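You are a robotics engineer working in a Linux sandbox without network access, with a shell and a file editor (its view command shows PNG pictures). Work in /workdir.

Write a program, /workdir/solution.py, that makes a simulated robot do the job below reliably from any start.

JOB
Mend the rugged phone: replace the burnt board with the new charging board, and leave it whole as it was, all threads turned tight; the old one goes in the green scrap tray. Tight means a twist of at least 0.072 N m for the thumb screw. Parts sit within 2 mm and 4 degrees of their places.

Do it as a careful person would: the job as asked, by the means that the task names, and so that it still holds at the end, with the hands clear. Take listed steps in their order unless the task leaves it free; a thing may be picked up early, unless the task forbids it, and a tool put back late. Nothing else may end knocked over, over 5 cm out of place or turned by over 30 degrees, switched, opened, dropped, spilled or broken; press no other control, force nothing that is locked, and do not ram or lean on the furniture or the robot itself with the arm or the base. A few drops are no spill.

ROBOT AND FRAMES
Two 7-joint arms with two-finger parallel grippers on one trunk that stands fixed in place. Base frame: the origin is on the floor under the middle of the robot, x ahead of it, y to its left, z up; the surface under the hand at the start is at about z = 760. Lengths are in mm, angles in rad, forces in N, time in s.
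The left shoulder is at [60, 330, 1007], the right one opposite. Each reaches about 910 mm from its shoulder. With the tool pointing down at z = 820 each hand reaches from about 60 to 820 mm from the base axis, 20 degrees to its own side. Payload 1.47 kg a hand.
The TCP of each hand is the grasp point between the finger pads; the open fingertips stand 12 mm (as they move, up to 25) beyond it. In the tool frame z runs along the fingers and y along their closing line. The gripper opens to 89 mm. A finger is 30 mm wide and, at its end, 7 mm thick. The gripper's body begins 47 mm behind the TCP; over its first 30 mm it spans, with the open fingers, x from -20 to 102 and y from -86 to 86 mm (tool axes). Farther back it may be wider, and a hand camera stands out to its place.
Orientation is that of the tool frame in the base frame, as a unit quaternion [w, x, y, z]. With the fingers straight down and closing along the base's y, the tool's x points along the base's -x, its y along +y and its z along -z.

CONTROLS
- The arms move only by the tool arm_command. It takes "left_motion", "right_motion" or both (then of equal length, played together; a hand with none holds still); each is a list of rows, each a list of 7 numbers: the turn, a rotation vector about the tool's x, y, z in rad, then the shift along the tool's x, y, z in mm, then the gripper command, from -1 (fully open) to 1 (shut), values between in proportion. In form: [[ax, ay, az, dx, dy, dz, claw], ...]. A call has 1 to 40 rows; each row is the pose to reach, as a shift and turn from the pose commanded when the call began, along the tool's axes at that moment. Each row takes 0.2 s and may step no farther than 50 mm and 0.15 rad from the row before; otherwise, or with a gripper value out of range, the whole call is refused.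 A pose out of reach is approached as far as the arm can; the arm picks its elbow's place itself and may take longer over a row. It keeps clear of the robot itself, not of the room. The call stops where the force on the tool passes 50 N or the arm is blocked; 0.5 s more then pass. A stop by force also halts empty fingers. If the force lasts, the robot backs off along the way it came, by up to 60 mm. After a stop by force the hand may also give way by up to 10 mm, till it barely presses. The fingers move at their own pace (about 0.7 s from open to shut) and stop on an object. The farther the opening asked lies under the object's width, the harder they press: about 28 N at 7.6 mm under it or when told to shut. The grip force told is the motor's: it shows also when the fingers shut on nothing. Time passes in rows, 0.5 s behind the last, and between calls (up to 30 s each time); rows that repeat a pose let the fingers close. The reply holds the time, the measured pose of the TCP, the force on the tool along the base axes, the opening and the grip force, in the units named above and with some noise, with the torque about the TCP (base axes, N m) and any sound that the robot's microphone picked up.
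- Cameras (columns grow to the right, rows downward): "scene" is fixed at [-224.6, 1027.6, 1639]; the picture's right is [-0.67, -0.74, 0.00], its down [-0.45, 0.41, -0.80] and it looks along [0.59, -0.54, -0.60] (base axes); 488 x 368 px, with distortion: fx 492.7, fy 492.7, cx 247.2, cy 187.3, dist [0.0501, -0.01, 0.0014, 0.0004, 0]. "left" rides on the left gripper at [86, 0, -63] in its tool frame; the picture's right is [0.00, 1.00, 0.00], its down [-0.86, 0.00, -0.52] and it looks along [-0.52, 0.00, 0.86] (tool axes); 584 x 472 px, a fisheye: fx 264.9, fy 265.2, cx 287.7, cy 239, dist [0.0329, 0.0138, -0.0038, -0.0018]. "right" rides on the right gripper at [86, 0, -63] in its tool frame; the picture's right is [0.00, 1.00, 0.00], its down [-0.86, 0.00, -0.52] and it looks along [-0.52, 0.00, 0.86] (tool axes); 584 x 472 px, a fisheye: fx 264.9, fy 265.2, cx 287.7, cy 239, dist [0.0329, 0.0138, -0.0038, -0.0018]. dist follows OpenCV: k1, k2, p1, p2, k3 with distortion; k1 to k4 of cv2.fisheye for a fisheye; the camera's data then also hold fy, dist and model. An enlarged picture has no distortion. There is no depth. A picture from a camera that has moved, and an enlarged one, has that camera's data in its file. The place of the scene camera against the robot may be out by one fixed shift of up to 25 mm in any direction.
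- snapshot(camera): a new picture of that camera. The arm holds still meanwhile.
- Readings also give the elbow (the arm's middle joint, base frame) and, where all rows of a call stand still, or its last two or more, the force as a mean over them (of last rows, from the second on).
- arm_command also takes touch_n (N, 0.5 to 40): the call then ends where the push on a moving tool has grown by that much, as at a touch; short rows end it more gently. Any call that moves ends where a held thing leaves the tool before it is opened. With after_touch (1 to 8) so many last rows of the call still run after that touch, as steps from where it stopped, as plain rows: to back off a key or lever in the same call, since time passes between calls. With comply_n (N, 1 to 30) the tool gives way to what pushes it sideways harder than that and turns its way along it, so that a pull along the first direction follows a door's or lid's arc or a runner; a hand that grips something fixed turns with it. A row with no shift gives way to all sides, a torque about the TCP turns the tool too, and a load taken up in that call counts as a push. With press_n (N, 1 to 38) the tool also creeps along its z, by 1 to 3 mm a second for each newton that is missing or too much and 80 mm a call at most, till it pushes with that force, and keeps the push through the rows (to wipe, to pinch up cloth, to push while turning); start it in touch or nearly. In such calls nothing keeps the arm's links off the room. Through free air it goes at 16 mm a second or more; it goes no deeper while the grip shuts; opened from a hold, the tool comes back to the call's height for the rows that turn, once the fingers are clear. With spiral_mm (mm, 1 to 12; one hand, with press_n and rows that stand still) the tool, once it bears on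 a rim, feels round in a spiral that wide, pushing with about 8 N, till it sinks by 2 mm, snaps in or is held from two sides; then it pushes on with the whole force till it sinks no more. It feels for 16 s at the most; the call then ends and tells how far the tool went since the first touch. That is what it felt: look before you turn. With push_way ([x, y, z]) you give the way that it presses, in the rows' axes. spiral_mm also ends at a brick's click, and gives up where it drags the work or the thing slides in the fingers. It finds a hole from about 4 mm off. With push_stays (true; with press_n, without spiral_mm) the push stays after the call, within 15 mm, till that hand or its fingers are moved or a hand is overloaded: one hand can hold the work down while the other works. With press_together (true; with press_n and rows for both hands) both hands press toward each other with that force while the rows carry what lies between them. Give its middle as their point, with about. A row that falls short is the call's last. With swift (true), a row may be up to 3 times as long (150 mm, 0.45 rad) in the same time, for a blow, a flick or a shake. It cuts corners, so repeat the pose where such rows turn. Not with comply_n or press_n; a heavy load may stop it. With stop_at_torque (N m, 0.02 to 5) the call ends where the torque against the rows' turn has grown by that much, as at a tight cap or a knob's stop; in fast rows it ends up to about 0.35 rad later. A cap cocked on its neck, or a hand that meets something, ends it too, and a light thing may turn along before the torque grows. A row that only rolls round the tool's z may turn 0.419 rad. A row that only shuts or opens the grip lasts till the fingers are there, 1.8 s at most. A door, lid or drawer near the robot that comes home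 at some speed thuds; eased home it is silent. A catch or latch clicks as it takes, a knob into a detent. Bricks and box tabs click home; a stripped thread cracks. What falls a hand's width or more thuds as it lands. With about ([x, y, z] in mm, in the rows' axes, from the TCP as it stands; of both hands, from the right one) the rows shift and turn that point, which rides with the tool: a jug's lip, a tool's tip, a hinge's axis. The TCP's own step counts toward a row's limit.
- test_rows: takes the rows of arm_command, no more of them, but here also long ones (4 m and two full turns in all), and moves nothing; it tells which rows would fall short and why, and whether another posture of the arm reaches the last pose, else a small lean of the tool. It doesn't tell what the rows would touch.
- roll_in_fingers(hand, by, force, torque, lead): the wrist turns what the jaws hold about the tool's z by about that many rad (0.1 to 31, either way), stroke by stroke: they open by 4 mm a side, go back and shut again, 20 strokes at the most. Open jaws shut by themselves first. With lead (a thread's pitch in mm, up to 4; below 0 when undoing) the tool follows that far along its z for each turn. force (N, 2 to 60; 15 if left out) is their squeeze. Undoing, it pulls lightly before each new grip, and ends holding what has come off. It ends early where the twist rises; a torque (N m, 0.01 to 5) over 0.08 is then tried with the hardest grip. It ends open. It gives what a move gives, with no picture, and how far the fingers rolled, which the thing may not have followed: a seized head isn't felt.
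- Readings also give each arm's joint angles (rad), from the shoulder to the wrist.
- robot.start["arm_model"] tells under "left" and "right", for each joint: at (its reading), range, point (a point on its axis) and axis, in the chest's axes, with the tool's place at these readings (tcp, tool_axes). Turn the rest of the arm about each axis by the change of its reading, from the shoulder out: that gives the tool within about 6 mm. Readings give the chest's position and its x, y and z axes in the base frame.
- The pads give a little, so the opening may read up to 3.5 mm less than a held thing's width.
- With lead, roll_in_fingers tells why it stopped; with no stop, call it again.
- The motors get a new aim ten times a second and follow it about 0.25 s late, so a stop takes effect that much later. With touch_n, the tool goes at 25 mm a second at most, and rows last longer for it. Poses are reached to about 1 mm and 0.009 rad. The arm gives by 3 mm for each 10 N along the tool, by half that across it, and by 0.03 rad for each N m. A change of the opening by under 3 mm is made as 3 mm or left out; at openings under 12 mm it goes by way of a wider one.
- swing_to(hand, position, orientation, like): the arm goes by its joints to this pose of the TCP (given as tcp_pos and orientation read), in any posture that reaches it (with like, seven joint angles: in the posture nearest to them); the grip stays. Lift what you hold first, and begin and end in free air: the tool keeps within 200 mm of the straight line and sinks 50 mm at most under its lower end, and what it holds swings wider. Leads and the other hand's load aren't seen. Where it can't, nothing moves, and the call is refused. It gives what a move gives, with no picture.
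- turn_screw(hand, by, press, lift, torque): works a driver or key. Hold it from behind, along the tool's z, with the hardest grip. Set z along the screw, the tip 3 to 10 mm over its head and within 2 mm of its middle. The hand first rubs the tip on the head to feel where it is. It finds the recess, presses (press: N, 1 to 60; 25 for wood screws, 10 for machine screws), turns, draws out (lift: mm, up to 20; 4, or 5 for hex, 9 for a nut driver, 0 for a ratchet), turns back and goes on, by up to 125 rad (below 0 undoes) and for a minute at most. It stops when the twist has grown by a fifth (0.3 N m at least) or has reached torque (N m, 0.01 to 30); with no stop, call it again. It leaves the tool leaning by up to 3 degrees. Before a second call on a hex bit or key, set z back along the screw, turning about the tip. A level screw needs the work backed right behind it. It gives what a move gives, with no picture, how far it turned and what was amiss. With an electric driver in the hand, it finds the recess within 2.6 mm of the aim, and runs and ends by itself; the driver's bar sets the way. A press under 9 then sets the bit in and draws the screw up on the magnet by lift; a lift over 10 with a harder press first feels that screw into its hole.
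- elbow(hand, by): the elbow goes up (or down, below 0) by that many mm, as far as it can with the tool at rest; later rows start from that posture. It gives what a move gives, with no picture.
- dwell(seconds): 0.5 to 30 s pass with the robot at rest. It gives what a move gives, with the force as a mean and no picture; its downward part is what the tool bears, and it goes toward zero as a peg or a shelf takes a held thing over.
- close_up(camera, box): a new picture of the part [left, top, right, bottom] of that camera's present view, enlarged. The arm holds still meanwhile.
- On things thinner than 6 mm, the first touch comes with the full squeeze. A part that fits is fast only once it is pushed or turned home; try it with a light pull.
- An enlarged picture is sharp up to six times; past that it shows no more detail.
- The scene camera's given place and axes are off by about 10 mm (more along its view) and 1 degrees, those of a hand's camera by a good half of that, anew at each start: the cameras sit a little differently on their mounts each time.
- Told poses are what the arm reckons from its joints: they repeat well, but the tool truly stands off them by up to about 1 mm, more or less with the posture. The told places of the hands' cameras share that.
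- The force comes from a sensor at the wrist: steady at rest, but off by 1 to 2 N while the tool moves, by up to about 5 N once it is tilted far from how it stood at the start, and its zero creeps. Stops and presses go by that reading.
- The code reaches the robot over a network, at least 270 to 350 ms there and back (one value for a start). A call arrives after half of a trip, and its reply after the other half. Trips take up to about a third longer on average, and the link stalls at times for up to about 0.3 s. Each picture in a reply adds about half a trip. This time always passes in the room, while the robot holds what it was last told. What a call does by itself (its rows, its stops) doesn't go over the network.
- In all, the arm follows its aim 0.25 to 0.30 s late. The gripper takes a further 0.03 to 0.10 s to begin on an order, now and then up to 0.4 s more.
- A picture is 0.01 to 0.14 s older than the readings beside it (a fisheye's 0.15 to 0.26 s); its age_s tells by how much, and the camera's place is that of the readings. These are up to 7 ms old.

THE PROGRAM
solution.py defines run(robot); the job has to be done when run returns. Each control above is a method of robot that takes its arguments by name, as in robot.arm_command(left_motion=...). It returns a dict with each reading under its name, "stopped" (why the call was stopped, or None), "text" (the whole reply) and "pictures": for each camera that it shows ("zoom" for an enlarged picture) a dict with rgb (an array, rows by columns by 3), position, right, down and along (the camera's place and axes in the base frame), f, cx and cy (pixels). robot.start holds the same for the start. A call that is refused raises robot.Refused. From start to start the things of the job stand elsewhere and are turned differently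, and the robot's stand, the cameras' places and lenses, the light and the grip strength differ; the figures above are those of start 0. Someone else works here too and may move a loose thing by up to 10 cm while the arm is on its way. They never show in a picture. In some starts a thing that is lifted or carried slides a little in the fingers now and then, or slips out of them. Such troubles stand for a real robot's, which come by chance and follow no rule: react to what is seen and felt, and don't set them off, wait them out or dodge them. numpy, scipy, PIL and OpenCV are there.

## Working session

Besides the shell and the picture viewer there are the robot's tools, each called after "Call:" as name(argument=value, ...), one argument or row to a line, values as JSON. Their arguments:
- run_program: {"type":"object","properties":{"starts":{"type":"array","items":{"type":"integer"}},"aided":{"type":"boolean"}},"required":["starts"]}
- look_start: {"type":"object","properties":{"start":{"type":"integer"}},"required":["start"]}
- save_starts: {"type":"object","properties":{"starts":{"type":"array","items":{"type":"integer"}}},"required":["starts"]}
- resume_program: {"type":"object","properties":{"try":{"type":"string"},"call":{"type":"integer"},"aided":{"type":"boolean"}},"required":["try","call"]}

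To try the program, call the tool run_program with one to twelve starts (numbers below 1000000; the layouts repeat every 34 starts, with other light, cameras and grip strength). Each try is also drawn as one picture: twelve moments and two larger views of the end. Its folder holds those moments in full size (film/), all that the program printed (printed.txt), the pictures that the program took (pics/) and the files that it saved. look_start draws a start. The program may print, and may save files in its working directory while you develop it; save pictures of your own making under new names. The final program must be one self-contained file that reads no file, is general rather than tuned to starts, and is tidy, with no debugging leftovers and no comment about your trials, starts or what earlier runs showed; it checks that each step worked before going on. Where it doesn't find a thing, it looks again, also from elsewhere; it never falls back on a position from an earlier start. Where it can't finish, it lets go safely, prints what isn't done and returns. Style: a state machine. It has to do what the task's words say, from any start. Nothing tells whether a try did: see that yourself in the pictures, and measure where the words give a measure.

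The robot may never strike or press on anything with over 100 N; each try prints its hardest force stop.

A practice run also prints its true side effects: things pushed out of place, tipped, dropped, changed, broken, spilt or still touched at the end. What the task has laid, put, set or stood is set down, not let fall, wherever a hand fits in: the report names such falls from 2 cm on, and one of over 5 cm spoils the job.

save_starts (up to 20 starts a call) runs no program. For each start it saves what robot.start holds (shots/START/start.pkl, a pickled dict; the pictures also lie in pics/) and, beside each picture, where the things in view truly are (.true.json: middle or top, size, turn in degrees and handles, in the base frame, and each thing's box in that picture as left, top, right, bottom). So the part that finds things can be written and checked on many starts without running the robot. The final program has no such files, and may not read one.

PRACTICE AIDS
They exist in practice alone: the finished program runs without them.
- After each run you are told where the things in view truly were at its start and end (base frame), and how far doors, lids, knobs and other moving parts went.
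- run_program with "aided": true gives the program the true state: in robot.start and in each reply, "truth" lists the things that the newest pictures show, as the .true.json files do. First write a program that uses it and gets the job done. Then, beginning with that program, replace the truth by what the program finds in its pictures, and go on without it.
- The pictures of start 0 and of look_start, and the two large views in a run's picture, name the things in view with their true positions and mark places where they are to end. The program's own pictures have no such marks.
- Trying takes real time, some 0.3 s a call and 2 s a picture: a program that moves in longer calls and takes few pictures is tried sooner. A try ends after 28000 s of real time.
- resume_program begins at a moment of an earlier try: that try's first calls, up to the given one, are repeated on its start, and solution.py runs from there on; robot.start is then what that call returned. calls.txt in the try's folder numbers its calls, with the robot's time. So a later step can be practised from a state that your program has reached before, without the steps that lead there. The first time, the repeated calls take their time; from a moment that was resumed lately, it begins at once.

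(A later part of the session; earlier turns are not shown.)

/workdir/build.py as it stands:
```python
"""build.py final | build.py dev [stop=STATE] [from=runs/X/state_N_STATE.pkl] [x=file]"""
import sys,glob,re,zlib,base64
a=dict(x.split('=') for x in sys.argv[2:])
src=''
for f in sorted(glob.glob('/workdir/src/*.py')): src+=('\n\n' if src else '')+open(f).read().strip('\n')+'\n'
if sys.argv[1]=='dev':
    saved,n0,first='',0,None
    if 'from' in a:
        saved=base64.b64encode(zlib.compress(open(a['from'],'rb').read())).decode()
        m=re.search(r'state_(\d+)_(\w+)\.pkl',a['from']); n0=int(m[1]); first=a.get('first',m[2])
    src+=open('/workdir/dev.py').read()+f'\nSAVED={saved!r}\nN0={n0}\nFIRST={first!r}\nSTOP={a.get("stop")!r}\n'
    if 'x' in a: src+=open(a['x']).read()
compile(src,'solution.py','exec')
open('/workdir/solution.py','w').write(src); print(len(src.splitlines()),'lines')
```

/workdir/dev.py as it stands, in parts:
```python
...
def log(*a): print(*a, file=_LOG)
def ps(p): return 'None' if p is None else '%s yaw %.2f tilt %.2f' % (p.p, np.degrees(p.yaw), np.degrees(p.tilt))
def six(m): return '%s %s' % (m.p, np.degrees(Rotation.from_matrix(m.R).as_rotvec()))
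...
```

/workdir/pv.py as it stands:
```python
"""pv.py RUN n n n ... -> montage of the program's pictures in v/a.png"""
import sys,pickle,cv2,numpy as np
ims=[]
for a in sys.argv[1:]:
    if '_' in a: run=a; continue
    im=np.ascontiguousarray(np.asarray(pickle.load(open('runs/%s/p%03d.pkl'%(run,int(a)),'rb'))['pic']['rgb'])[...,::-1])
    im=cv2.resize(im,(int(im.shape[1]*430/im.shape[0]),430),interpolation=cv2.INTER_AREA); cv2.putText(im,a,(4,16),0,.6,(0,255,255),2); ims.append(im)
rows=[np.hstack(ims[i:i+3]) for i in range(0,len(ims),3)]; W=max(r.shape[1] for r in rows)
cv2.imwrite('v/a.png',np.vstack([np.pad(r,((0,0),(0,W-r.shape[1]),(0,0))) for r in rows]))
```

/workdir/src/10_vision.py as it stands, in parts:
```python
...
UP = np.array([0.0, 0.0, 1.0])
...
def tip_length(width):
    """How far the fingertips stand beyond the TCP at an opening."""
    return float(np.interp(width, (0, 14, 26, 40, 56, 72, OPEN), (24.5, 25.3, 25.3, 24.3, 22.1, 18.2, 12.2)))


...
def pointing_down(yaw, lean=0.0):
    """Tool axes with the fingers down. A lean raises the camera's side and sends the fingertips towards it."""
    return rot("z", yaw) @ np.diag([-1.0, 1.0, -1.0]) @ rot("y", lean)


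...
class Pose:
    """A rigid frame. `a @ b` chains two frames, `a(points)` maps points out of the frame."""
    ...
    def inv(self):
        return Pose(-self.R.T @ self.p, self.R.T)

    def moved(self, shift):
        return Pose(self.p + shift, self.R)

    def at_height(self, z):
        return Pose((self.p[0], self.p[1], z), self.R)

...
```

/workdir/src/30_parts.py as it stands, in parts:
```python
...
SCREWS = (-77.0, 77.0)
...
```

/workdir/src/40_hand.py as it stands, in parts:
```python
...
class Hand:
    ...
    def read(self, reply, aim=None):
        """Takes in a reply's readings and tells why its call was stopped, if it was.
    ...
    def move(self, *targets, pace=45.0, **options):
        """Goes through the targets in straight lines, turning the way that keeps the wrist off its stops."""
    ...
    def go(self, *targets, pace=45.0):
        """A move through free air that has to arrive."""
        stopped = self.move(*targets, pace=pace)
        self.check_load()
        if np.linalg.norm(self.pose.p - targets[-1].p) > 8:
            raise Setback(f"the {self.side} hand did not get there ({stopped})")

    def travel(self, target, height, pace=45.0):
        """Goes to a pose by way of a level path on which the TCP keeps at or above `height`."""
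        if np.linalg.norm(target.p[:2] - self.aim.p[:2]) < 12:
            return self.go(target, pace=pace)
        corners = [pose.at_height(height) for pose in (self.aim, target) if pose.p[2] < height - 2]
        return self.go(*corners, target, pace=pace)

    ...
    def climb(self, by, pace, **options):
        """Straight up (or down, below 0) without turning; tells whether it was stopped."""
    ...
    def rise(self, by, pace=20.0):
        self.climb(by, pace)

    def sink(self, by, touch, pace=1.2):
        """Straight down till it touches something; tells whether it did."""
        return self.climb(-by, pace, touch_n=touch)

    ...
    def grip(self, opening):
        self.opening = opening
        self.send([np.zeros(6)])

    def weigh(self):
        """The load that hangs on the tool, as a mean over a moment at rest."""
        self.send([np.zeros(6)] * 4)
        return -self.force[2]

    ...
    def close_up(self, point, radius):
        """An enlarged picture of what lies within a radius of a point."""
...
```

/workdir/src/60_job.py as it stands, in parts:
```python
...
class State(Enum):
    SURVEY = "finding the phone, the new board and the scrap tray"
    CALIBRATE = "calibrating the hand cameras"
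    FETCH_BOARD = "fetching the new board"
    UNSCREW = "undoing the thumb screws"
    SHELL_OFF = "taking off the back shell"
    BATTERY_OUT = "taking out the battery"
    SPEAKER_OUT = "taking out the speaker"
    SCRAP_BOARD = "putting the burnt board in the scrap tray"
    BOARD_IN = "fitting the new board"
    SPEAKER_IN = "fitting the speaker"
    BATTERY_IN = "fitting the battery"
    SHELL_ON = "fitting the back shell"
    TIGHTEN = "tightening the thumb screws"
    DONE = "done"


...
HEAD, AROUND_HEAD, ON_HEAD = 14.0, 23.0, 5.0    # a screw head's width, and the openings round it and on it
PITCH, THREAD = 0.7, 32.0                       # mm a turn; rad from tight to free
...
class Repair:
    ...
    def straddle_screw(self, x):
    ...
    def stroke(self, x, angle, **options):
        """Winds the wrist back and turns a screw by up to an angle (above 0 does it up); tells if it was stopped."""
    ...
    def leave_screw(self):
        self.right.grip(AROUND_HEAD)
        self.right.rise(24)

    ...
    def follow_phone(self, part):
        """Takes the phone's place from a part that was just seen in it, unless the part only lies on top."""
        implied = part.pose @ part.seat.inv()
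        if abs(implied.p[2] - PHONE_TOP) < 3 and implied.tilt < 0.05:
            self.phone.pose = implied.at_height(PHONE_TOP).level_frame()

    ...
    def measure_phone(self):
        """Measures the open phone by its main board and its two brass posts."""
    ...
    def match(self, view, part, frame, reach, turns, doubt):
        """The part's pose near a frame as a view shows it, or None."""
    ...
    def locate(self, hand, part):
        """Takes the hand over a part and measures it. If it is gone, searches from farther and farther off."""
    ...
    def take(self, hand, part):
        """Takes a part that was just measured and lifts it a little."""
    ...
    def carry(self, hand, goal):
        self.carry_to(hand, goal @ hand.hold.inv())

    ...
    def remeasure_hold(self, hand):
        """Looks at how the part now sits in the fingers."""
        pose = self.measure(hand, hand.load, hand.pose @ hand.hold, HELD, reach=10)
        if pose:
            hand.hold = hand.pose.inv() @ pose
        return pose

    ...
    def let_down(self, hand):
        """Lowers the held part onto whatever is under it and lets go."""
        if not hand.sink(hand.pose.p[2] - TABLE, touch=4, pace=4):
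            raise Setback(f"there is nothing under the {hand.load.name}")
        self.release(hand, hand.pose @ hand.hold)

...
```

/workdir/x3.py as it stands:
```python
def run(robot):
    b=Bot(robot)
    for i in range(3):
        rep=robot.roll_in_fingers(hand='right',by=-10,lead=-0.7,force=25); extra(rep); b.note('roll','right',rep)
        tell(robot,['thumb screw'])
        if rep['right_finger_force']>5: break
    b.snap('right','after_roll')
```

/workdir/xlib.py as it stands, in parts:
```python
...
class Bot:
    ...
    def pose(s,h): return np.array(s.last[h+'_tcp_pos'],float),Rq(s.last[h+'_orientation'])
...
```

View /workdir/start0/pics/000_right.png

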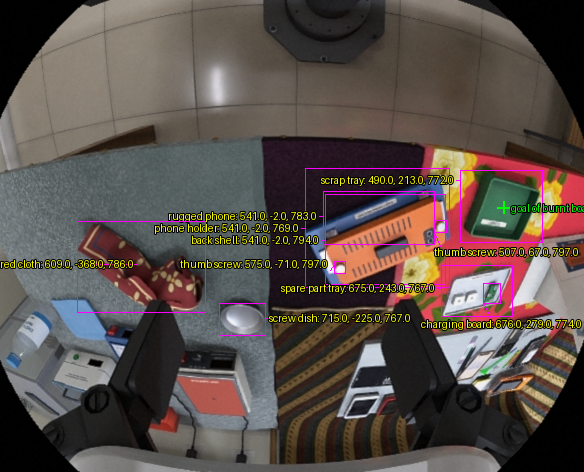

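```bash
cd /workdir && cat > lg.sh <<'E'
#!/bin/bash
# lg.sh RUN "from pattern" nlines "regex of TRUE things to keep" [width]
awk -v s="$2" 'index($0,s){f=1} f' runs/$1/log.txt | grep -v "TEXT head\|JOINTS" | awk -v k="${4:-NONE}" '!/TRUE/ || $0 ~ k' | sed -e 's/  */ /g' -e 's/\[ /[/g' -e 's/ \]/]/g' -e 's/-0\. /0 /g' -e 's/\b0\. /0 /g' -e 's/stopped in row \([0-9]*\).*F was asked.*/TOUCH\1/' -e "s/{'touch_n': \([0-9.]*\)}/T\1/" -e 's/(right hand)//' -e "s/{'head.*//" -e 's/\.0\b//g' -e 's/ Mz [-0-9.]*//' -e 's/ j7 [-0-9.]*//' | cut -c1-${5:-150} | head -${3:-60}
E
./lg.sh 019_start49 "#264 " 400 "thumb|shell|rugged" | grep -v "fit\|close_up" | awk '/TRUE thumb/ && ($NF>5){print; n++; if(n==1){for(i=1;i<=14;i++) print "   <", a[(NR-15+i)%20]}; if(n>2) exit} {a[NR%20]=$0}'; echo; ./lg.sh 019_start36 "STATE BOARD_IN" 32 "charging" | tail -20
```

```text
 TRUE thumb screw [701, -50, 811] -83 90
   <  TRUE thumb screw [611, -59, 776] -159 0
   <  #280 t551 r 5r[0 0 0 -0.01 -0.01 -12. 0.91] -> [610.5, -138.3, 813.8] F[0.4, 0.5, -0.9] w16/28 
   <  TRUE back shell [611, -137, 785] -90 0
   <  TRUE thumb screw [610, -59, 788] -159 0
   <  TRUE thumb screw [611, -214, 788] 111 0
   <  #281 t554 r 6r[0 0 -0.08 12.35 107.1 -31.43 0.91] -> [717.7, -126, 845.5] F[0.1, 0.5, -0.5] w16/28 
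   <  TRUE back shell [718, -124, 816] -85 0
   <  TRUE thumb screw [711, -47, 819] -154 0
   <  TRUE thumb screw [724, -201, 820] 116 0
   <  #283 t555 r 1r[0 0 -0.01 -0.61 0.2 0 0.91] -> [717.7, -126, 845.3] F[0.1, 0.5, -0.7] w16/27 
   <  TRUE thumb screw [724, -201, 819] 116 0
   <  #284 t559 r 22r[0 0 0 0.06 -0.03 25.22 0.91] T5 -> [718, -126.3, 832.2] F[0, 0.3, -1.7] w16/28 TOUCH15
   <  TRUE rugged phone [718, -126, 786] -85 2
   <  TRUE back shell [718, -125, 803] -85 1
 TRUE thumb screw [685, 76, 767] 98 90
 TRUE thumb screw [725, -202, 832] 180 6

 #162 t358 r 4r[0 0 0 -1.71 0 4.7 -0.26] T4 -> [592.5, -181.5, 785.6] F[-0.8, 0.8, 0] w56/0 
 #163 t359 r 1r[0 0 0 0 0 0 0.19] -> [592.4, -181.5, 786.8] F[-1.15, 0.57, 1.32] w48/28 
 #164 t361 r 5r[0 0 0 4.1 0 -11.28 0.19] -> [592.8, -181.6, 798.1] F[-0.2, 0.8, -0.2] w48/28 
 TRUE charging board [591, -185, 774] -118 0
 #165 t364 r 7r[0.06 -0.05 -0.13 127.28 -51.79 12.58 0.19] -> [605.6, -48, 830.1] F[0, 0.7, 0.2] w48/28 
 TRUE charging board [604, -52, 807] -110 3
 #166 close_up [219, 235, 369, 385]
 TRUE charging board [604, -53, 807] -110 3
 fit [603.89 -51.9 809.06] yaw -110.43 tilt 1.08 0.84
 fit [603.8 -52.02 808.85] yaw -110.19 tilt 0.27 0.84
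 #167 t365 r 1r[-0.01 0.01 -0.01 0.08 -0.52 0.03 0.19] -> [605.2, -48.1, 830] F[-0.2, 0.6, 0.1] w48/27 
 TRUE charging board [604, -52, 806] -110 2
 #168 t370 r 22r[0 0 0 -8.11 -0.08 24.83 0.19] T5 -> [605.5, -47.8, 807.7] F[-0.5, 0.2, 4.5] w48/28 
 TRUE charging board [604, -52, 784] -110 2
 #169 t373 r 7r[0 0 0 7.78 0.07 -23.76 0.19] -> [604.8, -47.8, 829.6] F[-0.5, 0.4, -0.3] w48/28 
 TRUE charging board [604, -52, 806] -110 2
SETBACK Setback the new board does not go in
STATE BOARD_IN after call 169
 #170 t375 r 5r[0.11 0 -0.33 -114.2 61.82 -37.39 0.19] -> [622.9, -182.1, 829.4] F[-0.1, 0.6, 0.3] w48/28 
 TRUE charging board [623, -187, 806] -90 2
```

```bash
cd /workdir
cat > x1.py <<'E'
def screws(spy, rep=None):
    out=[]
    for x in LAST[0]:
        if x['name']=='thumb screw': out.append('%s y%s t%s'%(x['centre'],x.get('yaw'),x.get('tilt')))
        if x['name'] in('back shell','rugged phone'): out.append('%s %s t%s'%(x['name'][:1],x['centre'],x.get('tilt')))
    return ' '.join(out).replace('.0','')
LAST=[[]]
def experiment(job, spy):
    r=spy._r; orig=r.arm_command
    class W:
        Refused=r.Refused
        def __getattr__(s,n):
            def c(**kw):
                rep=getattr(r,n)(**kw); t=rep.get('truth')
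                if t: LAST[0]=t['things'] if isinstance(t,dict) else t
                return rep
            return c
    spy._r=W()
    hand=job.right; part=job.shell
    job.measure_phone()
    job.locate(hand,part); job.take(hand,part)
    seat=job.phone.pose@part.seat
    job.carry(hand,seat)
    hand.move((seat@hand.hold.inv()).moved(22*UP),pace=5,touch_n=5)
    job.remeasure_hold(hand)
    log('EXP phone',ps(seat))
    for off in ((0,0),(0.7,0),(-0.7,0),(0,0.7),(0,-0.7),(1.4,0),(-1.4,0),(0,1.4),(0,-1.4)):
        target=seat@Pose((*off,0))@hand.hold.inv()
        hand.move(target.at_height(hand.aim.p[2]),pace=1)
        hand.sink(hand.aim.p[2]-target.p[2]-7,touch=3,pace=2.5)
        idle=hand.weigh()
        log('EXP',off,'above',six(seat.inv()@hand.pose@hand.hold),screws(spy))
        st=hand.sink(4.8,touch=3,pace=0.8)
        w=hand.weigh()-idle
        log('EXP   down',st,'%.2f'%w,hand.force,six(seat.inv()@hand.pose@hand.hold),screws(spy))
        hand.rise(3,pace=1)
        w=hand.weigh()-idle
        log('EXP   up %.2f'%w,screws(spy))
        if w>0.8:
            job.let_down(hand); log('EXP   let down',screws(spy))
            for x in SCREWS:
                job.straddle_screw(x); job.stroke(x,3.0); job.stroke(x,-THREAD); job.undone[x]=THREAD; job.leave_screw()
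            job.locate(hand,part); job.follow_phone(part); seat=job.phone.pose@part.seat; job.take(hand,part)
            hand.rise(8,pace=3); job.remeasure_hold(hand)
        else: hand.rise(12,pace=3)
E
python3 build.py dev from=runs/019_start65/state_221_SHELL_ON.pkl x=x1.py
```

```text
1485 lines
```

Call:
resume_program(
  try="019_start65",
  call=221,
  aided=true,
)

```text
start 65: the program crashed; ended at 545 s after 43 calls; force stops 0; side effects: none; picture: runs/020_start65/film.png
truly, at the start (base frame, mm): phone holder middle [677.0, -91.0, 769.0], turned -98.0 degrees; rugged phone middle [677.0, -91.0, 783.0], turned -98.0 degrees; charging board middle [862.0, 173.0, 774.0], turned -108.0 degrees; back shell middle [677.0, -91.0, 794.0], turned -98.0 degrees; thumb screw middle [688.0, -15.0, 797.0], turned -98.0 degrees; thumb screw middle [666.0, -167.0, 797.0], turned -98.0 degrees; green scrap tray top [693.0, 163.0, 764.0], turned -96.0 degrees
truly, at the end (base frame, mm): phone holder middle [677.0, -91.0, 769.0], turned -98.0 degrees; rugged phone middle [677.0, -91.0, 783.0], turned -98.0 degrees; charging board middle [669.0, -147.0, 784.0], turned -98.0 degrees; back shell middle [677.0, -92.0, 794.0], turned -98.0 degrees; thumb screw middle [688.0, -15.0, 800.0], turned -16.0 degrees; thumb screw middle [707.0, -276.0, 767.0], turned -72.0 degrees; burnt board middle [690.0, 162.0, 767.0], turned -160.0 degrees; green scrap tray top [693.0, 163.0, 764.0], turned -96.0 degrees; screw dish middle [865.0, -275.0, 767.0], turned -90.0 degrees; red cloth middle [759.0, -418.0, 786.0], its own corners [[768.0, -339.0, 762.0], [780.0, -423.0, 775.0], [709.0, -487.0, 760.0], [689.0, -521.0, 812.0]], 22% lying open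; scrap tray middle [693.0, 163.0, 772.0], turned -96.0 degrees; spare part tray middle [845.0, 142.0, 767.0], turned -108.0 degrees; temperature dial middle [963.0, -378.0, 790.0], turned to 0.0 degrees (shut 0.0, open 120.0)
truly, parts that move: temperature dial turns from 0 (shut) to 120 (open) degrees: 0 at the start, 0 to 0 on the way, 0 at the end; tweezer leg turns from 0 (shut) to 3 (open) degrees: -0 at the start, -0 to -0 on the way, -0 at the end; wallet flap turns from 178 (shut) to 0 (open) degrees: 0 at the start, 0 to 0 on the way, 0 at the end; warming plate switch turns from -12 (shut) to 12 (open) degrees: -12 at the start, -12 to -12 on the way, -12 at the end; charger switch turns from -12 (shut) to 12 (open) degrees: -12 at the start, -12 to -12 on the way, -12 at the end; battery clip turns from 0 (shut) to 100 (open) degrees: -0 at the start, -0 to -0 on the way, -0 at the end
Traceback (most recent call last):
  File "solution.py", line 1434, in run
    if 'experiment' in globals(): return experiment(job, spy)
                                         ~~~~~~~~~~^^^^^^^^^^
  File "solution.py", line 1482, in experiment
    job.straddle_screw(x); job.stroke(x,3.0); job.stroke(x,-THREAD); job.undone[x]=THREAD; job.leave_screw()
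                                              ~~~~~~~~~~^^^^^^^^^^^
  File "solution.py", line 993, in stroke
    raise Setback("the fingers missed a screw")
<run_path>.Setback: the fingers missed a screw
```

```bash
cd /workdir && ./lg.sh 020_start65 "EXP phone" 62 "thumb" 200 | grep -v "fit\|close_up"
```

```text
EXP phone [677.19 -91.06 794.99] yaw -98.35 tilt 0.00
 #235 t486 r 1r[0 0 0 0.56 -0.11 0 0.91] -> [677.9, -90.8, 844.7] F[0.6, 0, -0.5] w16/28 
 TRUE thumb screw [690, -15, 819] 179 0
 #236 t488 r 6r[0 0 0 -0.02 0.06 14.39 0.91] T3 -> [677.7, -90.7, 829.7] F[0.1, -0.1, -1] w16/28 
 TRUE thumb screw [689, -15, 804] 179 0
 TRUE thumb screw [666, -167, 804] 46 0
 #237 t490 r 4r[0 0 0 0 0 0 0.91] -> [677.9, -90.6, 830.2] F[0.14, -0.06, -0.94] w16/28 
 TRUE thumb screw [690, -15, 805] 179 0
 TRUE thumb screw [666, -167, 805] 46 0
EXP (0, 0) above [0.25 0.61 6.74] [0.08 -0.11 0.14] r [677, -91, 783] t0 b [678, -91, 801] t0 [690, -15, 805] y179 t0 [666, -167, 805] y46 t0
 #238 t492 r 6r[0 0 0 0 0.02 4.8 0.91] T3 -> [677.7, -90.7, 826.1] F[-0.1, 0.3, -0.5] w16/28 
 TRUE thumb screw [688, -15, 800] -137 0
 TRUE thumb screw [672, -156, 806] -38 90
 #239 t493 r 4r[0 0 0 0 0 0 0.91] -> [677.6, -90.8, 826.1] F[-0.02, 0.22, -0.51] w16/29 
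EXP down False -0.43 [-0.02 0.22 -0.51] [0.49 0.34 2.64] [0.08 -0.11 0.14] r [677, -91, 783] t0 b [678, -91, 797] t0 [688, -15, 800] y-137 t0 [672, -156, 806] y-38 t90
 #240 t495 r 4r[0 0 0 0 -0.01 -3. 0.91] -> [677.7, -90.9, 827.9] F[-0.5, 0, -2.3] w16/28 
 TRUE thumb screw [688, -15, 802] -137 1
 TRUE thumb screw [672, -157, 809] -38 90
 #241 t497 r 4r[0 0 0 0 0 0 0.91] -> [678.4, -90.7, 829] F[-0.34, -0.22, -2.15] w16/28 
 TRUE thumb screw [689, -15, 803] -151 0
 TRUE thumb screw [674, -157, 809] -37 90
EXP up 1.21 r [677, -91, 783] t0 b [678, -91, 800] t0 [689, -15, 803] y-151 t0 [674, -157, 809] y-37 t90
 #242 t498 r 18r[0 0 0 0.02 0.23 69. 0.91] T4 -> [677.5, -90.5, 822.8] F[-0.3, -0.8, -0.5] w16/28 TOUCH4
 TRUE thumb screw [688, -15, 800] -146 0
 TRUE thumb screw [673, -157, 803] -38 90
 #243 t500 r 1r[0 0 0 0 0 0 0.32] -> [677.6, -90.5, 822.9] F[0.33, -0.69, -0.52] w30.1/0 
 TRUE thumb screw [673, -157, 803] -37 90
 #244 t501 r 4r[0 0 0 0 -0.16 -52. 0.32] -> [677.3, -90.6, 875.1] F[0.6, -0.7, -0.4] w30.1/0 
EXP let down r [677, -91, 783] t0 b [678, -91, 794] t0 [688, -15, 800] y-146 t0 [673, -157, 803] y-37 t90
 #245 t502 r 1r[0 0 0 -0.67 -0.15 0.54 0.32] -> [677.4, -90.7, 875] F[0.3, -0.7, -0.6] w30.1/0 
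 #247 t504 r 2r[0 0 0 77.11 -0.16 26.39 0.48] -> [688.3, -15, 847.8] F[0.4, -0.1, -1] w22.7/0 
 #248 t507 r 6r[0 0 0 0.03 0.03 21.96 0.48] T4 -> [688.2, -15.1, 826.1] F[0.9, -0.3, -0.5] w22.7/0 
 #249 t509 r 6r[0 0 -1.83 0 0 0 0.48] -> [689, -15.5, 826.7] F[0.9, -0.4, 0.1] w22.7/0 
 #250 t512 r 9r[0 0 3. 0 0 0.33 0.89] -> [687.1, -14.6, 825.6] F[-2.6, -0.2, 0.2] w14.4/25 
 TRUE thumb screw [688, -15, 800] 42 0
 TRUE thumb screw [673, -157, 803] -38 90
 #251 t515 r 8r[0 0 2.5 0 0 0 0.48] -> [688.9, -14.6, 826.3] F[0.7, -0.1, 0.2] w22.7/0 
 #252 t519 r 14r[0 0 -5.3 0 0 -0.59 0.89] -> [688.6, -14.6, 826.8] F[0.5, -0.3, -0.6] w14.1/26 
 TRUE thumb screw [688, -15, 800] -15 0
 TRUE thumb screw [673, -158, 803] -37 90
 #253 t520 r 1r[0 0 0 0 0 0 0.48] -> [688.3, -14.8, 826.6] F[0.5, -0.1, -0.5] w23/0 
 #254 t521 r 2r[0 0 0 -0.03 0.03 -24. 0.48] -> [688.6, -15.1, 849.8] F[0.6, -0.1, -0.4] w23/0 
 #255 t526 r 13r[0 0 1.63 4.51 -76.81 -24.01 0.32] -> [677.9, -91.1, 875.6] F[0.5, -0.2, -0.4] w30.1/0 
 #257 t528 r 2r[0 0 0 -77.1 -0.15 26.47 0.48] -> [666.4, -167, 848.5] F[0.5, -0.2, -0.3] w23/0 
 #258 t530 r 6r[0 0 0 -0.06 0.01 22.07 0.48] T4 -> [666.1, -167.4, 825.5] F[0.5, -0.6, -0.1] w23/0 
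 TRUE thumb screw [669, -157, 803] -39 90
 #259 t532 r 6r[0 0 -1.65 0 0 0 0.48] -> [666.5, -166.9, 826.5] F[0.4, -0.2, 0.2] w23/1 
 TRUE thumb screw [653, -163, 803] 20 80
 #260 t535 r 9r[0 0 3. 0 0 0.33 0.89] -> [666.3, -168.7, 826] F[0.2, -0.4, 0.8] w15.7/28 
 TRUE thumb screw [688, -15, 800] -16 0
```

```bash
cd /workdir && python3 - <<'E'
s=open('x1.py').read()
head=s[:s.index("    for off in")]
open('xh.py','w').write(head)
open('x2.py','w').write(head+'''    for off in ((0,0),(0,0),(0.5,0),(-0.5,0),(0,0.5),(0,-0.5)):
        target=seat@Pose((*off,0))@hand.hold.inv()
        hand.move(target.at_height(hand.aim.p[2]),pace=1)
        hand.sink(hand.aim.p[2]-target.p[2]-6,touch=3,pace=2.5)
        idle=hand.weigh(); last=None
        for k in range(11):
            hand.climb(-0.5,0.3)
            now=screws(spy)[22:]
            if now!=last: log('EXP',off,(seat.inv()@hand.pose@hand.hold).p,hand.force,now)
            last=now
        if 't90' in now or 't180' in now: return
        job.let_down(hand); log('EXP   let down',screws(spy))
        for x in SCREWS:
            job.straddle_screw(x); job.stroke(x,3.0); job.stroke(x,-THREAD); job.undone[x]=THREAD; job.leave_screw()
        job.locate(hand,part); job.follow_phone(part); seat=job.phone.pose@part.seat; job.take(hand,part)
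        hand.rise(8,pace=3); job.remeasure_hold(hand); log('EXP lifted',screws(spy))
''')
E
python3 build.py dev from=runs/019_start65/state_221_SHELL_ON.pkl x=x2.py
```

```text
1482 lines
```

Call:
resume_program(
  try="019_start65",
  call=221,
  aided=true,
)

```text
start 65: the program ran to its end; ended at 819 s after 211 calls; force stops 0; side effects: rp shell is still touched; picture: runs/021_start65/film.png
truly, at the start (base frame, mm): phone holder middle [677.0, -91.0, 769.0], turned -98.0 degrees; rugged phone middle [677.0, -91.0, 783.0], turned -98.0 degrees; charging board middle [862.0, 173.0, 774.0], turned -108.0 degrees; back shell middle [677.0, -91.0, 794.0], turned -98.0 degrees; thumb screw middle [688.0, -15.0, 797.0], turned -98.0 degrees; thumb screw middle [666.0, -167.0, 797.0], turned -98.0 degrees; green scrap tray top [693.0, 163.0, 764.0], turned -96.0 degrees
truly, at the end (base frame, mm): phone holder middle [677.0, -91.0, 769.0], turned -98.0 degrees; rugged phone middle [677.0, -90.0, 783.0], turned -98.0 degrees; back shell middle [678.0, -90.0, 795.0], turned -98.0 degrees; thumb screw middle [678.0, -14.0, 804.0], turned -90.0 degrees; thumb screw middle [666.0, -167.0, 800.0], turned 154.0 degrees; burnt board middle [690.0, 162.0, 767.0], turned -160.0 degrees; green scrap tray top [693.0, 163.0, 764.0], turned -96.0 degrees; scrap tray middle [693.0, 163.0, 772.0], turned -96.0 degrees; screw dish middle [865.0, -275.0, 767.0], turned -90.0 degrees; spare part tray middle [845.0, 142.0, 767.0], turned -108.0 degrees; red cloth middle [759.0, -418.0, 786.0], its own corners [[768.0, -339.0, 762.0], [780.0, -423.0, 775.0], [709.0, -487.0, 760.0], [689.0, -521.0, 812.0]], 22% lying open; temperature dial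 middle [963.0, -378.0, 790.0], turned to 0.0 degrees (shut 0.0, open 120.0); wallet flap middle [1089.0, -5.0, 773.0], turned to 0.0 degrees (shut 178.0, open 0.0); warming plate switch middle [972.0, -415.0, 791.0], turned to -12.0 degrees (shut -12.0, open 12.0)
truly, parts that move: temperature dial turns from 0 (shut) to 120 (open) degrees: 0 at the start, 0 to 0 on the way, 0 at the end; wallet flap turns from 178 (shut) to 0 (open) degrees: 0 at the start, 0 to 0 on the way, 0 at the end; warming plate switch turns from -12 (shut) to 12 (open) degrees: -12 at the start, -12 to -12 on the way, -12 at the end; battery clip turns from 0 (shut) to 100 (open) degrees: -0 at the start, -0 to -0 on the way, -0 at the end
```

```bash
cd /workdir && grep "EXP" runs/021_start65/log.txt | sed -e 's/  */ /g' -e 's/\[ /[/g' | cut -c1-150 | head -70
```

```text
EXP phone [676.96 -91.55 794.99] yaw -98.32 tilt 0.00
EXP (0, 0) [0. -0.04 5.78] [0.3 -0.1 -1. ] [677, -92, 799] t0 [688, -15, 802] y179 t0 [666, -168, 802] y45 t0
EXP (0, 0) [0.26 -0.41 4.78] [0.4 -0.4 -1. ] [677, -92, 798] t0 [688, -15, 801] y179 t0 [666, -168, 801] y45 t0
EXP (0, 0) [0.06 -0.1 3.68] [0.8 0.2 -1.4] [677, -92, 797] t0 [688, -15, 800] y179 t0 [666, -168, 800] y45 t0
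EXP (0, 0) [0.05 -0.34 2.28] [0.4 0.5 -1.1] [677, -92, 796] t0 [688, -15, 800] y179 t0 [666, -168, 800] y45 t0
EXP (0, 0) [0.06 -0.44 1.08] [0.7 0.3 -0.9] [677, -92, 795] t0 [688, -15, 800] y179 t0 [666, -168, 800] y45 t0
EXP (0, 0) [-0.21 -0.34 0.18] [0.6 0.3 0.2] [677, -92, 794] t0 [688, -15, 800] y179 t0 [666, -168, 800] y45 t0
EXP let down r [677, -91, 783] t0 b [677, -92, 794] t0 [688, -15, 800] y179 t0 [666, -168, 800] y45 t0
EXP lifted r [677, -91, 783] t0 b [677, -92, 814] t0 [688, -15, 817] y-49 t0 [666, -167, 817] y171 t0
EXP (0, 0) [0.17 0.52 5.98] [0.5 0. -1.2] [677, -91, 800] t0 [688, -14, 803] y-49 t0 [666, -167, 803] y171 t0
EXP (0, 0) [0.19 0.32 5.08] [0.3 -0.2 -1. ] [677, -91, 799] t0 [688, -15, 802] y-49 t0 [666, -167, 802] y171 t0
EXP (0, 0) [0.5 0.26 3.98] [0.5 -0.1 -1. ] [677, -91, 798] t0 [688, -15, 801] y-49 t0 [666, -167, 801] y171 t0
EXP (0, 0) [0.29 0.33 2.88] [0.1 -0.3 -1.1] [677, -91, 797] t0 [687, -15, 800] y-49 t0 [666, -167, 800] y171 t0
EXP (0, 0) [0.54 0.17 1.57] [0.1 -0.1 -0.3] [677, -91, 796] t0 [687, -15, 800] y-49 t0 [666, -167, 800] y171 t0
EXP (0, 0) [0.41 0.25 1.98] [-0.2 -0.2 -0.3] [677, -91, 796] t0 [688, -15, 800] y-49 t0 [666, -167, 800] y171 t0
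EXP (0, 0) [0.32 0.13 0.98] [0.1 -0.4 -0.8] [677, -91, 795] t0 [688, -15, 800] y-49 t0 [666, -167, 800] y171 t0
EXP let down r [677, -91, 783] t0 b [677, -91, 794] t0 [688, -15, 800] y-50 t0 [666, -167, 800] y171 t0
EXP lifted r [677, -91, 783] t0 b [677, -90, 814] t0 [688, -14, 817] y83 t0 [666, -166, 817] y-62 t0
EXP (0.5, 0) [0.36 0.13 6.24] [0.2 0. -1.2] [677, -90, 801] t0 [688, -14, 804] y83 t0 [666, -166, 804] y-62 t0
EXP (0.5, 0) [0.64 0.27 5.44] [0.3 -0.1 -1.1] [677, -90, 800] t0 [688, -14, 803] y83 t0 [666, -166, 803] y-62 t0
EXP (0.5, 0) [0.62 -0.07 2.94] [0.4 -0.5 -2.8] [677, -91, 797] t0 [687, -14, 800] y82 t0 [665, -167, 800] y-95 t0
EXP (0.5, 0) [0.48 0.21 2.94] [0.2 0. -3.3] [677, -91, 797] t0 [688, -14, 801] y82 t0 [666, -167, 800] y-95 t0
EXP (0.5, 0) [0.39 0.44 2.74] [0.3 0.1 -1.8] [677, -90, 797] t0 [688, -14, 800] y82 t0 [666, -167, 800] y-95 t0
EXP (0.5, 0) [0.64 -0.2 2.24] [0.3 0.1 -0.9] [677, -90, 797] t1 [688, -14, 800] y82 t0 [666, -167, 800] y-95 t0
EXP (0.5, 0) [0.64 -0.2 1.04] [0.5 0. -0.8] [677, -90, 795] t1 [688, -14, 800] y82 t0 [666, -167, 800] y-95 t0
EXP let down r [677, -91, 783] t0 b [677, -90, 794] t0 [688, -14, 800] y82 t0 [666, -167, 800] y-95 t0
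EXP lifted r [677, -91, 783] t0 b [677, -90, 814] t0 [688, -14, 817] y-146 t0 [666, -167, 817] y31 t0
EXP (-0.5, 0) [-0.27 0.14 5.94] [0.5 0. -0.9] [677, -89, 800] t0 [688, -13, 803] y-146 t0 [665, -165, 803] y31 t0
EXP (-0.5, 0) [-0.55 -0. 4.84] [0.6 0.1 -0.4] [677, -89, 799] t0 [688, -14, 802] y-144 t0 [666, -166, 802] y27 t0
EXP (-0.5, 0) [0.14 0.1 3.24] [0.1 -0.9 -1.1] [677, -90, 797] t0 [688, -14, 800] y-144 t0 [666, -167, 800] y27 t0
EXP (-0.5, 0) [0.43 -0.2 1.64] [0.7 -0.2 -0.8] [677, -90, 796] t0 [688, -14, 800] y-144 t0 [666, -167, 800] y27 t0
EXP (-0.5, 0) [0.28 -0.03 1.04] [0.4 -2.1 0.1] [677, -90, 795] t0 [688, -14, 800] y-144 t0 [666, -167, 800] y27 t0
EXP let down r [677, -90, 783] t0 b [677, -90, 794] t0 [688, -14, 800] y-144 t0 [666, -167, 800] y27 t0
EXP lifted r [677, -90, 783] t0 b [678, -90, 814] t0 [689, -14, 817] y-13 t0 [666, -167, 817] y155 t0
EXP (0, 0.5) [-0.14 0.81 5.57] [0.5 0.2 -0.8] [678, -90, 800] t0 [689, -14, 803] y-13 t0 [667, -166, 803] y155 t0
EXP (0, 0.5) [-0.23 0.7 4.27] [0.5 -0.1 -0.8] [678, -90, 799] t0 [678, -14, 808] y-90 t90 [667, -167, 802] y154 t0
EXP (0, 0.5) [0.1 0.54 2.87] [0.8 0.1 -1.8] [678, -90, 797] t0 [678, -14, 807] y-90 t90 [666, -167, 800] y154 t0
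EXP (0, 0.5) [0.11 0.44 2.77] [0.4 -0.3 -1.1] [678, -90, 797] t0 [678, -14, 806] y-90 t90 [666, -167, 800] y154 t0
EXP (0, 0.5) [-0.27 0.29 1.47] [0.1 -0.1 -0.8] [678, -90, 796] t0 [678, -14, 805] y-89 t90 [666, -167, 800] y154 t0
EXP (0, 0.5) [-0.04 0.12 0.27] [0.4 0. -0.6] [678, -90, 795] t0 [678, -14, 804] y-89 t90 [666, -167, 800] y154 t0
```

```bash
cd /workdir
python3 - <<'E'
s=open('xh.py').read()
head=s[:s.index("    job.measure_phone()")]
open('xh.py','w').write(head)
open('x3.py','w').write(head+'''    job.locate(hand,part)
    axes=pointing_down(-np.pi/2)
    def grab(base):
        hand.opening=26
        g=Pose(base+(tip_length(14)+2.5)*UP,axes)
        hand.travel(g.moved(25*UP),g.p[2]+25); hand.move(g,pace=4,touch_n=3); hand.grip(ON_HEAD)
        off=hand.pose.inv()(base); off[1]=0
        log('EXP grabbed w',hand.width,off,screws(spy))
        hand.rise(14,pace=3); return off
    def stand(place,off,touch):
        g=Pose(place+6*UP-axes@off,axes)
        hand.travel(g.moved(6*UP),max(hand.aim.p[2],g.p[2]+6))
        st=hand.sink(10,touch=touch,pace=0.8)
        log('EXP touch',st,hand.pose.p-g.p,hand.force,screws(spy))
        hand.grip(26); base=hand.pose(off); hand.rise(25,pace=8); hand.weigh()
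        log('EXP   stood',base,screws(spy)); return base
    for k,x in enumerate(SCREWS):
        base=part.pose((x,0,0))
        for n in range(4):
            off=grab(base)
            if abs(hand.width-14)>2: break
            base=stand(np.array([610+15*(n%2),-215-35*k,760.]),off,(2,1.5,3,2)[n])
            if n==0: hand.opening=26; hand.go(hand.aim.moved(25*UP)); hand.close_up(base,25)
''')
E
python3 build.py dev from=runs/019_start65/state_221_SHELL_ON.pkl x=x3.py
```

```text
1482 lines
```

Call:
resume_program(
  try="019_start65",
  call=221,
  aided=true,
)

```text
start 65: the program ran to its end; ended at 591 s after 78 calls; force stops 0; side effects: none; picture: runs/022_start65/film.png
truly, at the start (base frame, mm): phone holder middle [677.0, -91.0, 769.0], turned -98.0 degrees; rugged phone middle [677.0, -91.0, 783.0], turned -98.0 degrees; charging board middle [862.0, 173.0, 774.0], turned -108.0 degrees; back shell middle [677.0, -91.0, 794.0], turned -98.0 degrees; thumb screw middle [688.0, -15.0, 797.0], turned -98.0 degrees; thumb screw middle [666.0, -167.0, 797.0], turned -98.0 degrees; green scrap tray top [693.0, 163.0, 764.0], turned -96.0 degrees
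truly, at the end (base frame, mm): phone holder middle [677.0, -91.0, 769.0], turned -98.0 degrees; rugged phone middle [677.0, -91.0, 783.0], turned -98.0 degrees; speaker box middle [670.0, -139.0, 787.0], turned -98.0 degrees; thick battery middle [676.0, -94.0, 788.0], turned -98.0 degrees; back shell middle [616.0, -292.0, 773.0], turned -93.0 degrees; thumb screw middle [625.0, -197.0, 767.0], turned 172.0 degrees; thumb screw middle [625.0, -254.0, 781.0], turned 45.0 degrees; burnt board middle [690.0, 162.0, 767.0], turned -160.0 degrees; green scrap tray top [693.0, 163.0, 764.0], turned -96.0 degrees; red cloth middle [759.0, -418.0, 786.0], its own corners [[768.0, -339.0, 762.0], [780.0, -423.0, 775.0], [709.0, -487.0, 760.0], [689.0, -521.0, 812.0]], 22% lying open; screw dish middle [865.0, -275.0, 767.0], turned -90.0 degrees; temperature dial middle [963.0, -378.0, 790.0], turned to 0.0 degrees (shut 0.0, open 120.0); warming plate switch middle [972.0, -415.0, 791.0], turned to -12.0 degrees (shut -12.0, open 12.0); scrap tray middle [693.0, 163.0, 772.0], turned -96.0 degrees; charger switch middle [914.0, -566.0, 783.0], turned to -12.0 degrees (shut -12.0, open 12.0)
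truly, parts that move: temperature dial turns from 0 (shut) to 120 (open) degrees: 0 at the start, 0 to 0 on the way, 0 at the end; wallet flap turns from 178 (shut) to 0 (open) degrees: 0 at the start, 0 to 0 on the way, 0 at the end; warming plate switch turns from -12 (shut) to 12 (open) degrees: -12 at the start, -12 to -12 on the way, -12 at the end; battery clip turns from 0 (shut) to 100 (open) degrees: -0 at the start, -0 to -0 on the way, -0 at the end; charger switch turns from -12 (shut) to 12 (open) degrees: -12 at the start, -12 to -12 on the way, -12 at the end
```

```bash
cd /workdir && grep "EXP" runs/022_start65/log.txt | sed -e 's/  */ /g' -e 's/\[ /[/g' -e 's/[rb] \[[0-9, -]*\] t[0-9]* //g' | cut -c1-150 | head -70; ls runs/022_start65/p*.pkl
```

```text
EXP grabbed w 14.4 [-0.29 0. 27.7 ] [617, -324, 776] y-172 t0 [616, -479, 776] y54 t0
EXP touch True [-0.1 -0.09 -0.2 ] [0.1 0. 0. ] [610, -215, 768] y-172 t1 [616, -479, 776] y54 t0
EXP stood [609.94 -215.05 765.79] [610, -215, 768] y-172 t0 [616, -479, 776] y54 t0
EXP grabbed w 14.4 [-0.09 0. 27.41] [610, -215, 768] y-172 t0 [616, -479, 776] y54 t0
EXP touch True [0. 0.11 -0.21] [0.9 -0.2 0. ] [625, -215, 768] y-172 t0 [616, -479, 776] y54 t0
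EXP stood [625.04 -214.85 765.79] [625, -215, 768] y-172 t0 [616, -479, 776] y54 t0
EXP grabbed w 14.4 [0.41 0. 28.01] [625, -215, 768] y-172 t0 [616, -479, 776] y54 t0
EXP touch True [-0.6 0.01 -0.61] [0.4 -0.1 0. ] [610, -216, 768] y-172 t0 [616, -479, 776] y54 t0
EXP stood [609.44 -214.95 765.29] [610, -216, 768] y-172 t0 [616, -479, 776] y54 t0
EXP grabbed w 14.4 [0.35 0. 27.8 ] [610, -216, 768] y-172 t0 [616, -479, 776] y54 t0
EXP touch True [0.2 -0.05 -0.9 ] [0.7 -0.1 -0.3] [625, -216, 768] y-172 t0 [616, -479, 776] y54 t0
EXP stood [625.16 -215.17 765.1 ] [625, -216, 768] y-172 t0 [616, -479, 776] y54 t0
EXP grabbed w 14.1 [0.37 0. 27.52] [625, -216, 768] y-172 t0 [617, -479, 776] y54 t0
EXP touch True [0.7 -0.23 10.18] [0.5 -0.9 0.3] [625, -197, 767] y172 t90 [611, -255, 781] y44 t50
EXP stood [609.84 -250.49 776.38] [625, -197, 767] y172 t90 [611, -255, 781] y45 t49
EXP grabbed w 14.4 [0.11 0. 27.82] [625, -197, 767] y172 t90 [610, -255, 782] y46 t49
EXP touch True [0.9 0.21 8.18] [0.1 0.1 0.1] [625, -197, 767] y172 t90 [626, -254, 781] y46 t49
EXP stood [624.72 -249.89 774.28] [625, -197, 767] y172 t90 [626, -254, 781] y45 t49
EXP grabbed w 14.1 [0.01 0. 27.62] [625, -197, 767] y172 t90 [625, -254, 781] y46 t49
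EXP touch True [0.6 0.31 7.38] [0.5 -0.4 0.5] [625, -197, 767] y172 t90 [610, -254, 781] y46 t49
EXP stood [610.66 -249.69 773.28] [625, -197, 767] y172 t90 [610, -254, 781] y45 t49
EXP grabbed w 14.1 [0.15 0. 27.62] [625, -197, 767] y172 t90 [611, -254, 781] y45 t49
EXP touch True [0.1 0.35 7.18] [0.7 0. -0.2] [625, -197, 767] y172 t90 [625, -254, 781] y45 t49
EXP stood [625.08 -249.65 773.08] [625, -197, 767] y172 t90 [625, -254, 781] y45 t49
runs/022_start65/p223.pkl
runs/022_start65/p234.pkl
runs/022_start65/p272.pkl
```

```bash
cd /workdir
python3 pv.py 022_start65 234 272 223
```

```text
(no output)
```

View /workdir/v/a.png

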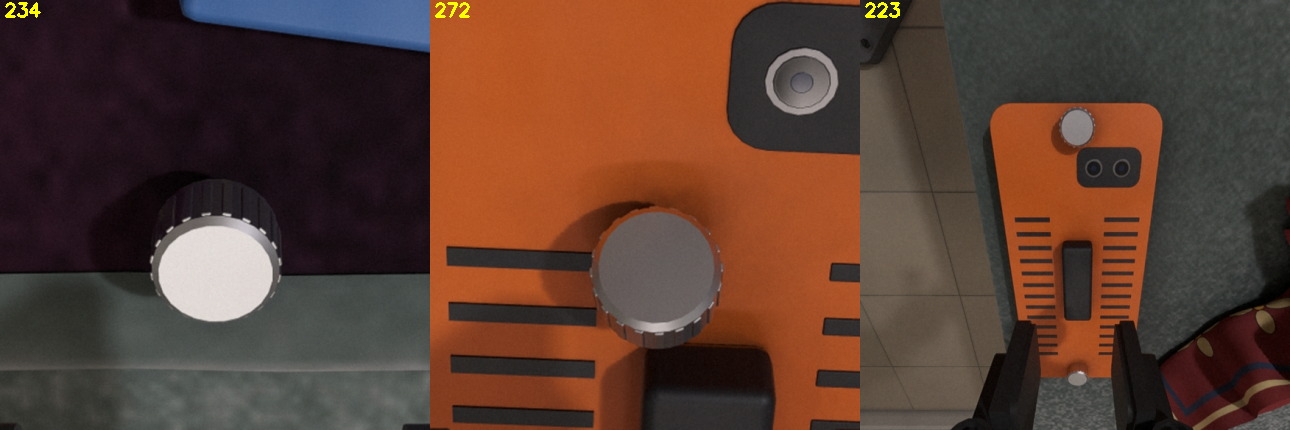

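```bash
cd /workdir && cat > slides.py <<'E'
"""slides.py RUN... : changes of a held thing against the TCP"""
import sys,re,numpy as np
for run in sys.argv[1:]:
    L=open(f'runs/{run}/log.txt').read().split('\n')
    calls=[];T={};state=''
    for l in L:
        if l.startswith('STATE'): state=l.split()[1]
        m=re.match(r'\s+#(\d+) t(\d+) (\w) (.*?) -> \[(.*?)\] F.* w([\d.]+)/(\d+)',l)
        if m: calls.append(dict(n=int(m[1]),t=int(m[2]),h=m[3],p=np.array(eval(m[5])),w=float(m[6]),g=int(m[7]),T=dict(T),touch='touch_n' in l,state=state,rot='[0. 0. 0.' not in m[4].replace('-','').replace('  ',' ').replace('[ ','[')))
        m=re.match(r'\s+TRUE (.*?) \[(.*?)\] (\S+) (\S+)',l)
        if m and calls:
            T[m[1]]=(np.array(eval(m[2])),float(m[3]) if m[3]!='None' else 0,float(m[4]) if m[4]!='None' else 0); calls[-1]['T']=dict(T)
    names={'FETCH_BOARD':'charging board','SHELL_OFF':'back shell','BATTERY_OUT':'thick battery','SPEAKER_OUT':'speaker box','SCRAP_BOARD':'burnt board','BOARD_IN':'charging board','SPEAKER_IN':'speaker box','BATTERY_IN':'thick battery','SHELL_ON':'back shell'}
    print('==',run)
    for a,b in zip(calls,calls[1:]):
        k=names.get(b['state'])
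        if k and a['g']>15 and a['h']==b['h'] and k in a['T'] and k in b['T'] and a['w']>5 and b['g']>15:
            oa,ob=a['T'][k][0]-a['p'],b['T'][k][0]-b['p']
            dz=ob[2]-oa[2]; dr=np.linalg.norm(ob[:2])-np.linalg.norm(oa[:2]); dt=b['T'][k][2]-a['T'][k][2]
            if (abs(dz)>1.9 or abs(dt)>=2 or abs(dr)>2) and np.linalg.norm(oa)<50: print(' #%d t%d %s dz %.1f dr %.1f tilt %d->%d w %.1f moved %.0f %s'%(b['n'],b['t'],b['state'],dz,dr,a['T'][k][2],b['T'][k][2],b['w'],np.linalg.norm(b['p']-a['p']),'touch' if b['touch'] else ''))
E
python3 slides.py 019_start36 019_start45 019_start49 019_start65 019_start51 019_start55 | head -70
```

```text
== 019_start36
 #30 t66 FETCH_BOARD dz 0.3 dr 0.4 tilt 0->2 w 24.0 moved 515 
 #130 t310 SPEAKER_OUT dz 2.7 dr 4.6 tilt 0->12 w 54.0 moved 319 
 #143 t333 SCRAP_BOARD dz 0.1 dr -2.7 tilt 0->8 w 48.0 moved 295 
 #148 t337 SCRAP_BOARD dz 0.4 dr 1.7 tilt 8->12 w 48.0 moved 71 
 #165 t364 BOARD_IN dz 1.0 dr 1.4 tilt 0->3 w 48.0 moved 138 
 #208 t434 SPEAKER_IN dz -1.6 dr -5.6 tilt 12->0 w 54.0 moved 320 
 #213 t446 SPEAKER_IN dz 2.8 dr 5.1 tilt 0->12 w 54.0 moved 139 
 #229 t470 SPEAKER_IN dz -2.7 dr -4.6 tilt 12->0 w 54.0 moved 143 
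 #247 t497 BATTERY_IN dz -3.6 dr -1.1 tilt 0->2 w 54.0 moved 272 
== 019_start45
 #31 t71 FETCH_BOARD dz 0.6 dr 0.8 tilt 0->3 w 24.0 moved 47 touch
 #126 t309 SPEAKER_OUT dz 2.6 dr 4.6 tilt 0->12 w 53.9 moved 405 
== 019_start49
 #31 t64 FETCH_BOARD dz 0.3 dr 1.0 tilt 0->2 w 24.1 moved 452 
 #129 t307 SPEAKER_OUT dz 1.5 dr 3.4 tilt 0->12 w 54.0 moved 439 
 #196 t418 SPEAKER_IN dz -1.4 dr -5.0 tilt 11->1 w 54.0 moved 443 
== 019_start65
 #31 t67 FETCH_BOARD dz -0.2 dr 1.6 tilt 0->4 w 24.0 moved 509 
 #130 t309 SPEAKER_OUT dz 0.9 dr 4.9 tilt 0->12 w 54.1 moved 461 
 #143 t336 SCRAP_BOARD dz -0.9 dr -2.3 tilt 0->4 w 48.0 moved 308 
 #165 t369 BOARD_IN dz 0.5 dr 1.4 tilt 0->3 w 48.0 moved 142 
 #183 t403 SPEAKER_IN dz -2.7 dr -4.3 tilt 11->1 w 54.4 moved 457 
== 019_start51
 #135 t308 SPEAKER_OUT dz 1.7 dr 5.3 tilt 0->13 w 54.0 moved 169 
 #168 t366 BOARD_IN dz -0.4 dr 1.0 tilt 0->2 w 48.1 moved 172 
 #186 t395 SPEAKER_IN dz -1.8 dr -3.4 tilt 12->1 w 54.0 moved 164 
 #204 t424 BATTERY_IN dz 0.4 dr -0.0 tilt 6->0 w 54.0 moved 144 
== 019_start55
 #131 t304 SPEAKER_OUT dz -0.6 dr 4.9 tilt 0->7 w 54.0 moved 165 
 #133 t308 SPEAKER_OUT dz 1.1 dr 1.9 tilt 7->12 w 54.0 moved 37 touch
 #166 t362 BOARD_IN dz -0.5 dr 1.0 tilt 0->3 w 48.0 moved 266 
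 #184 t387 BOARD_IN dz 1.0 dr 1.1 tilt 0->3 w 48.0 moved 11 
 #202 t417 SPEAKER_IN dz -2.0 dr -4.6 tilt 12->0 w 54.0 moved 167 
```

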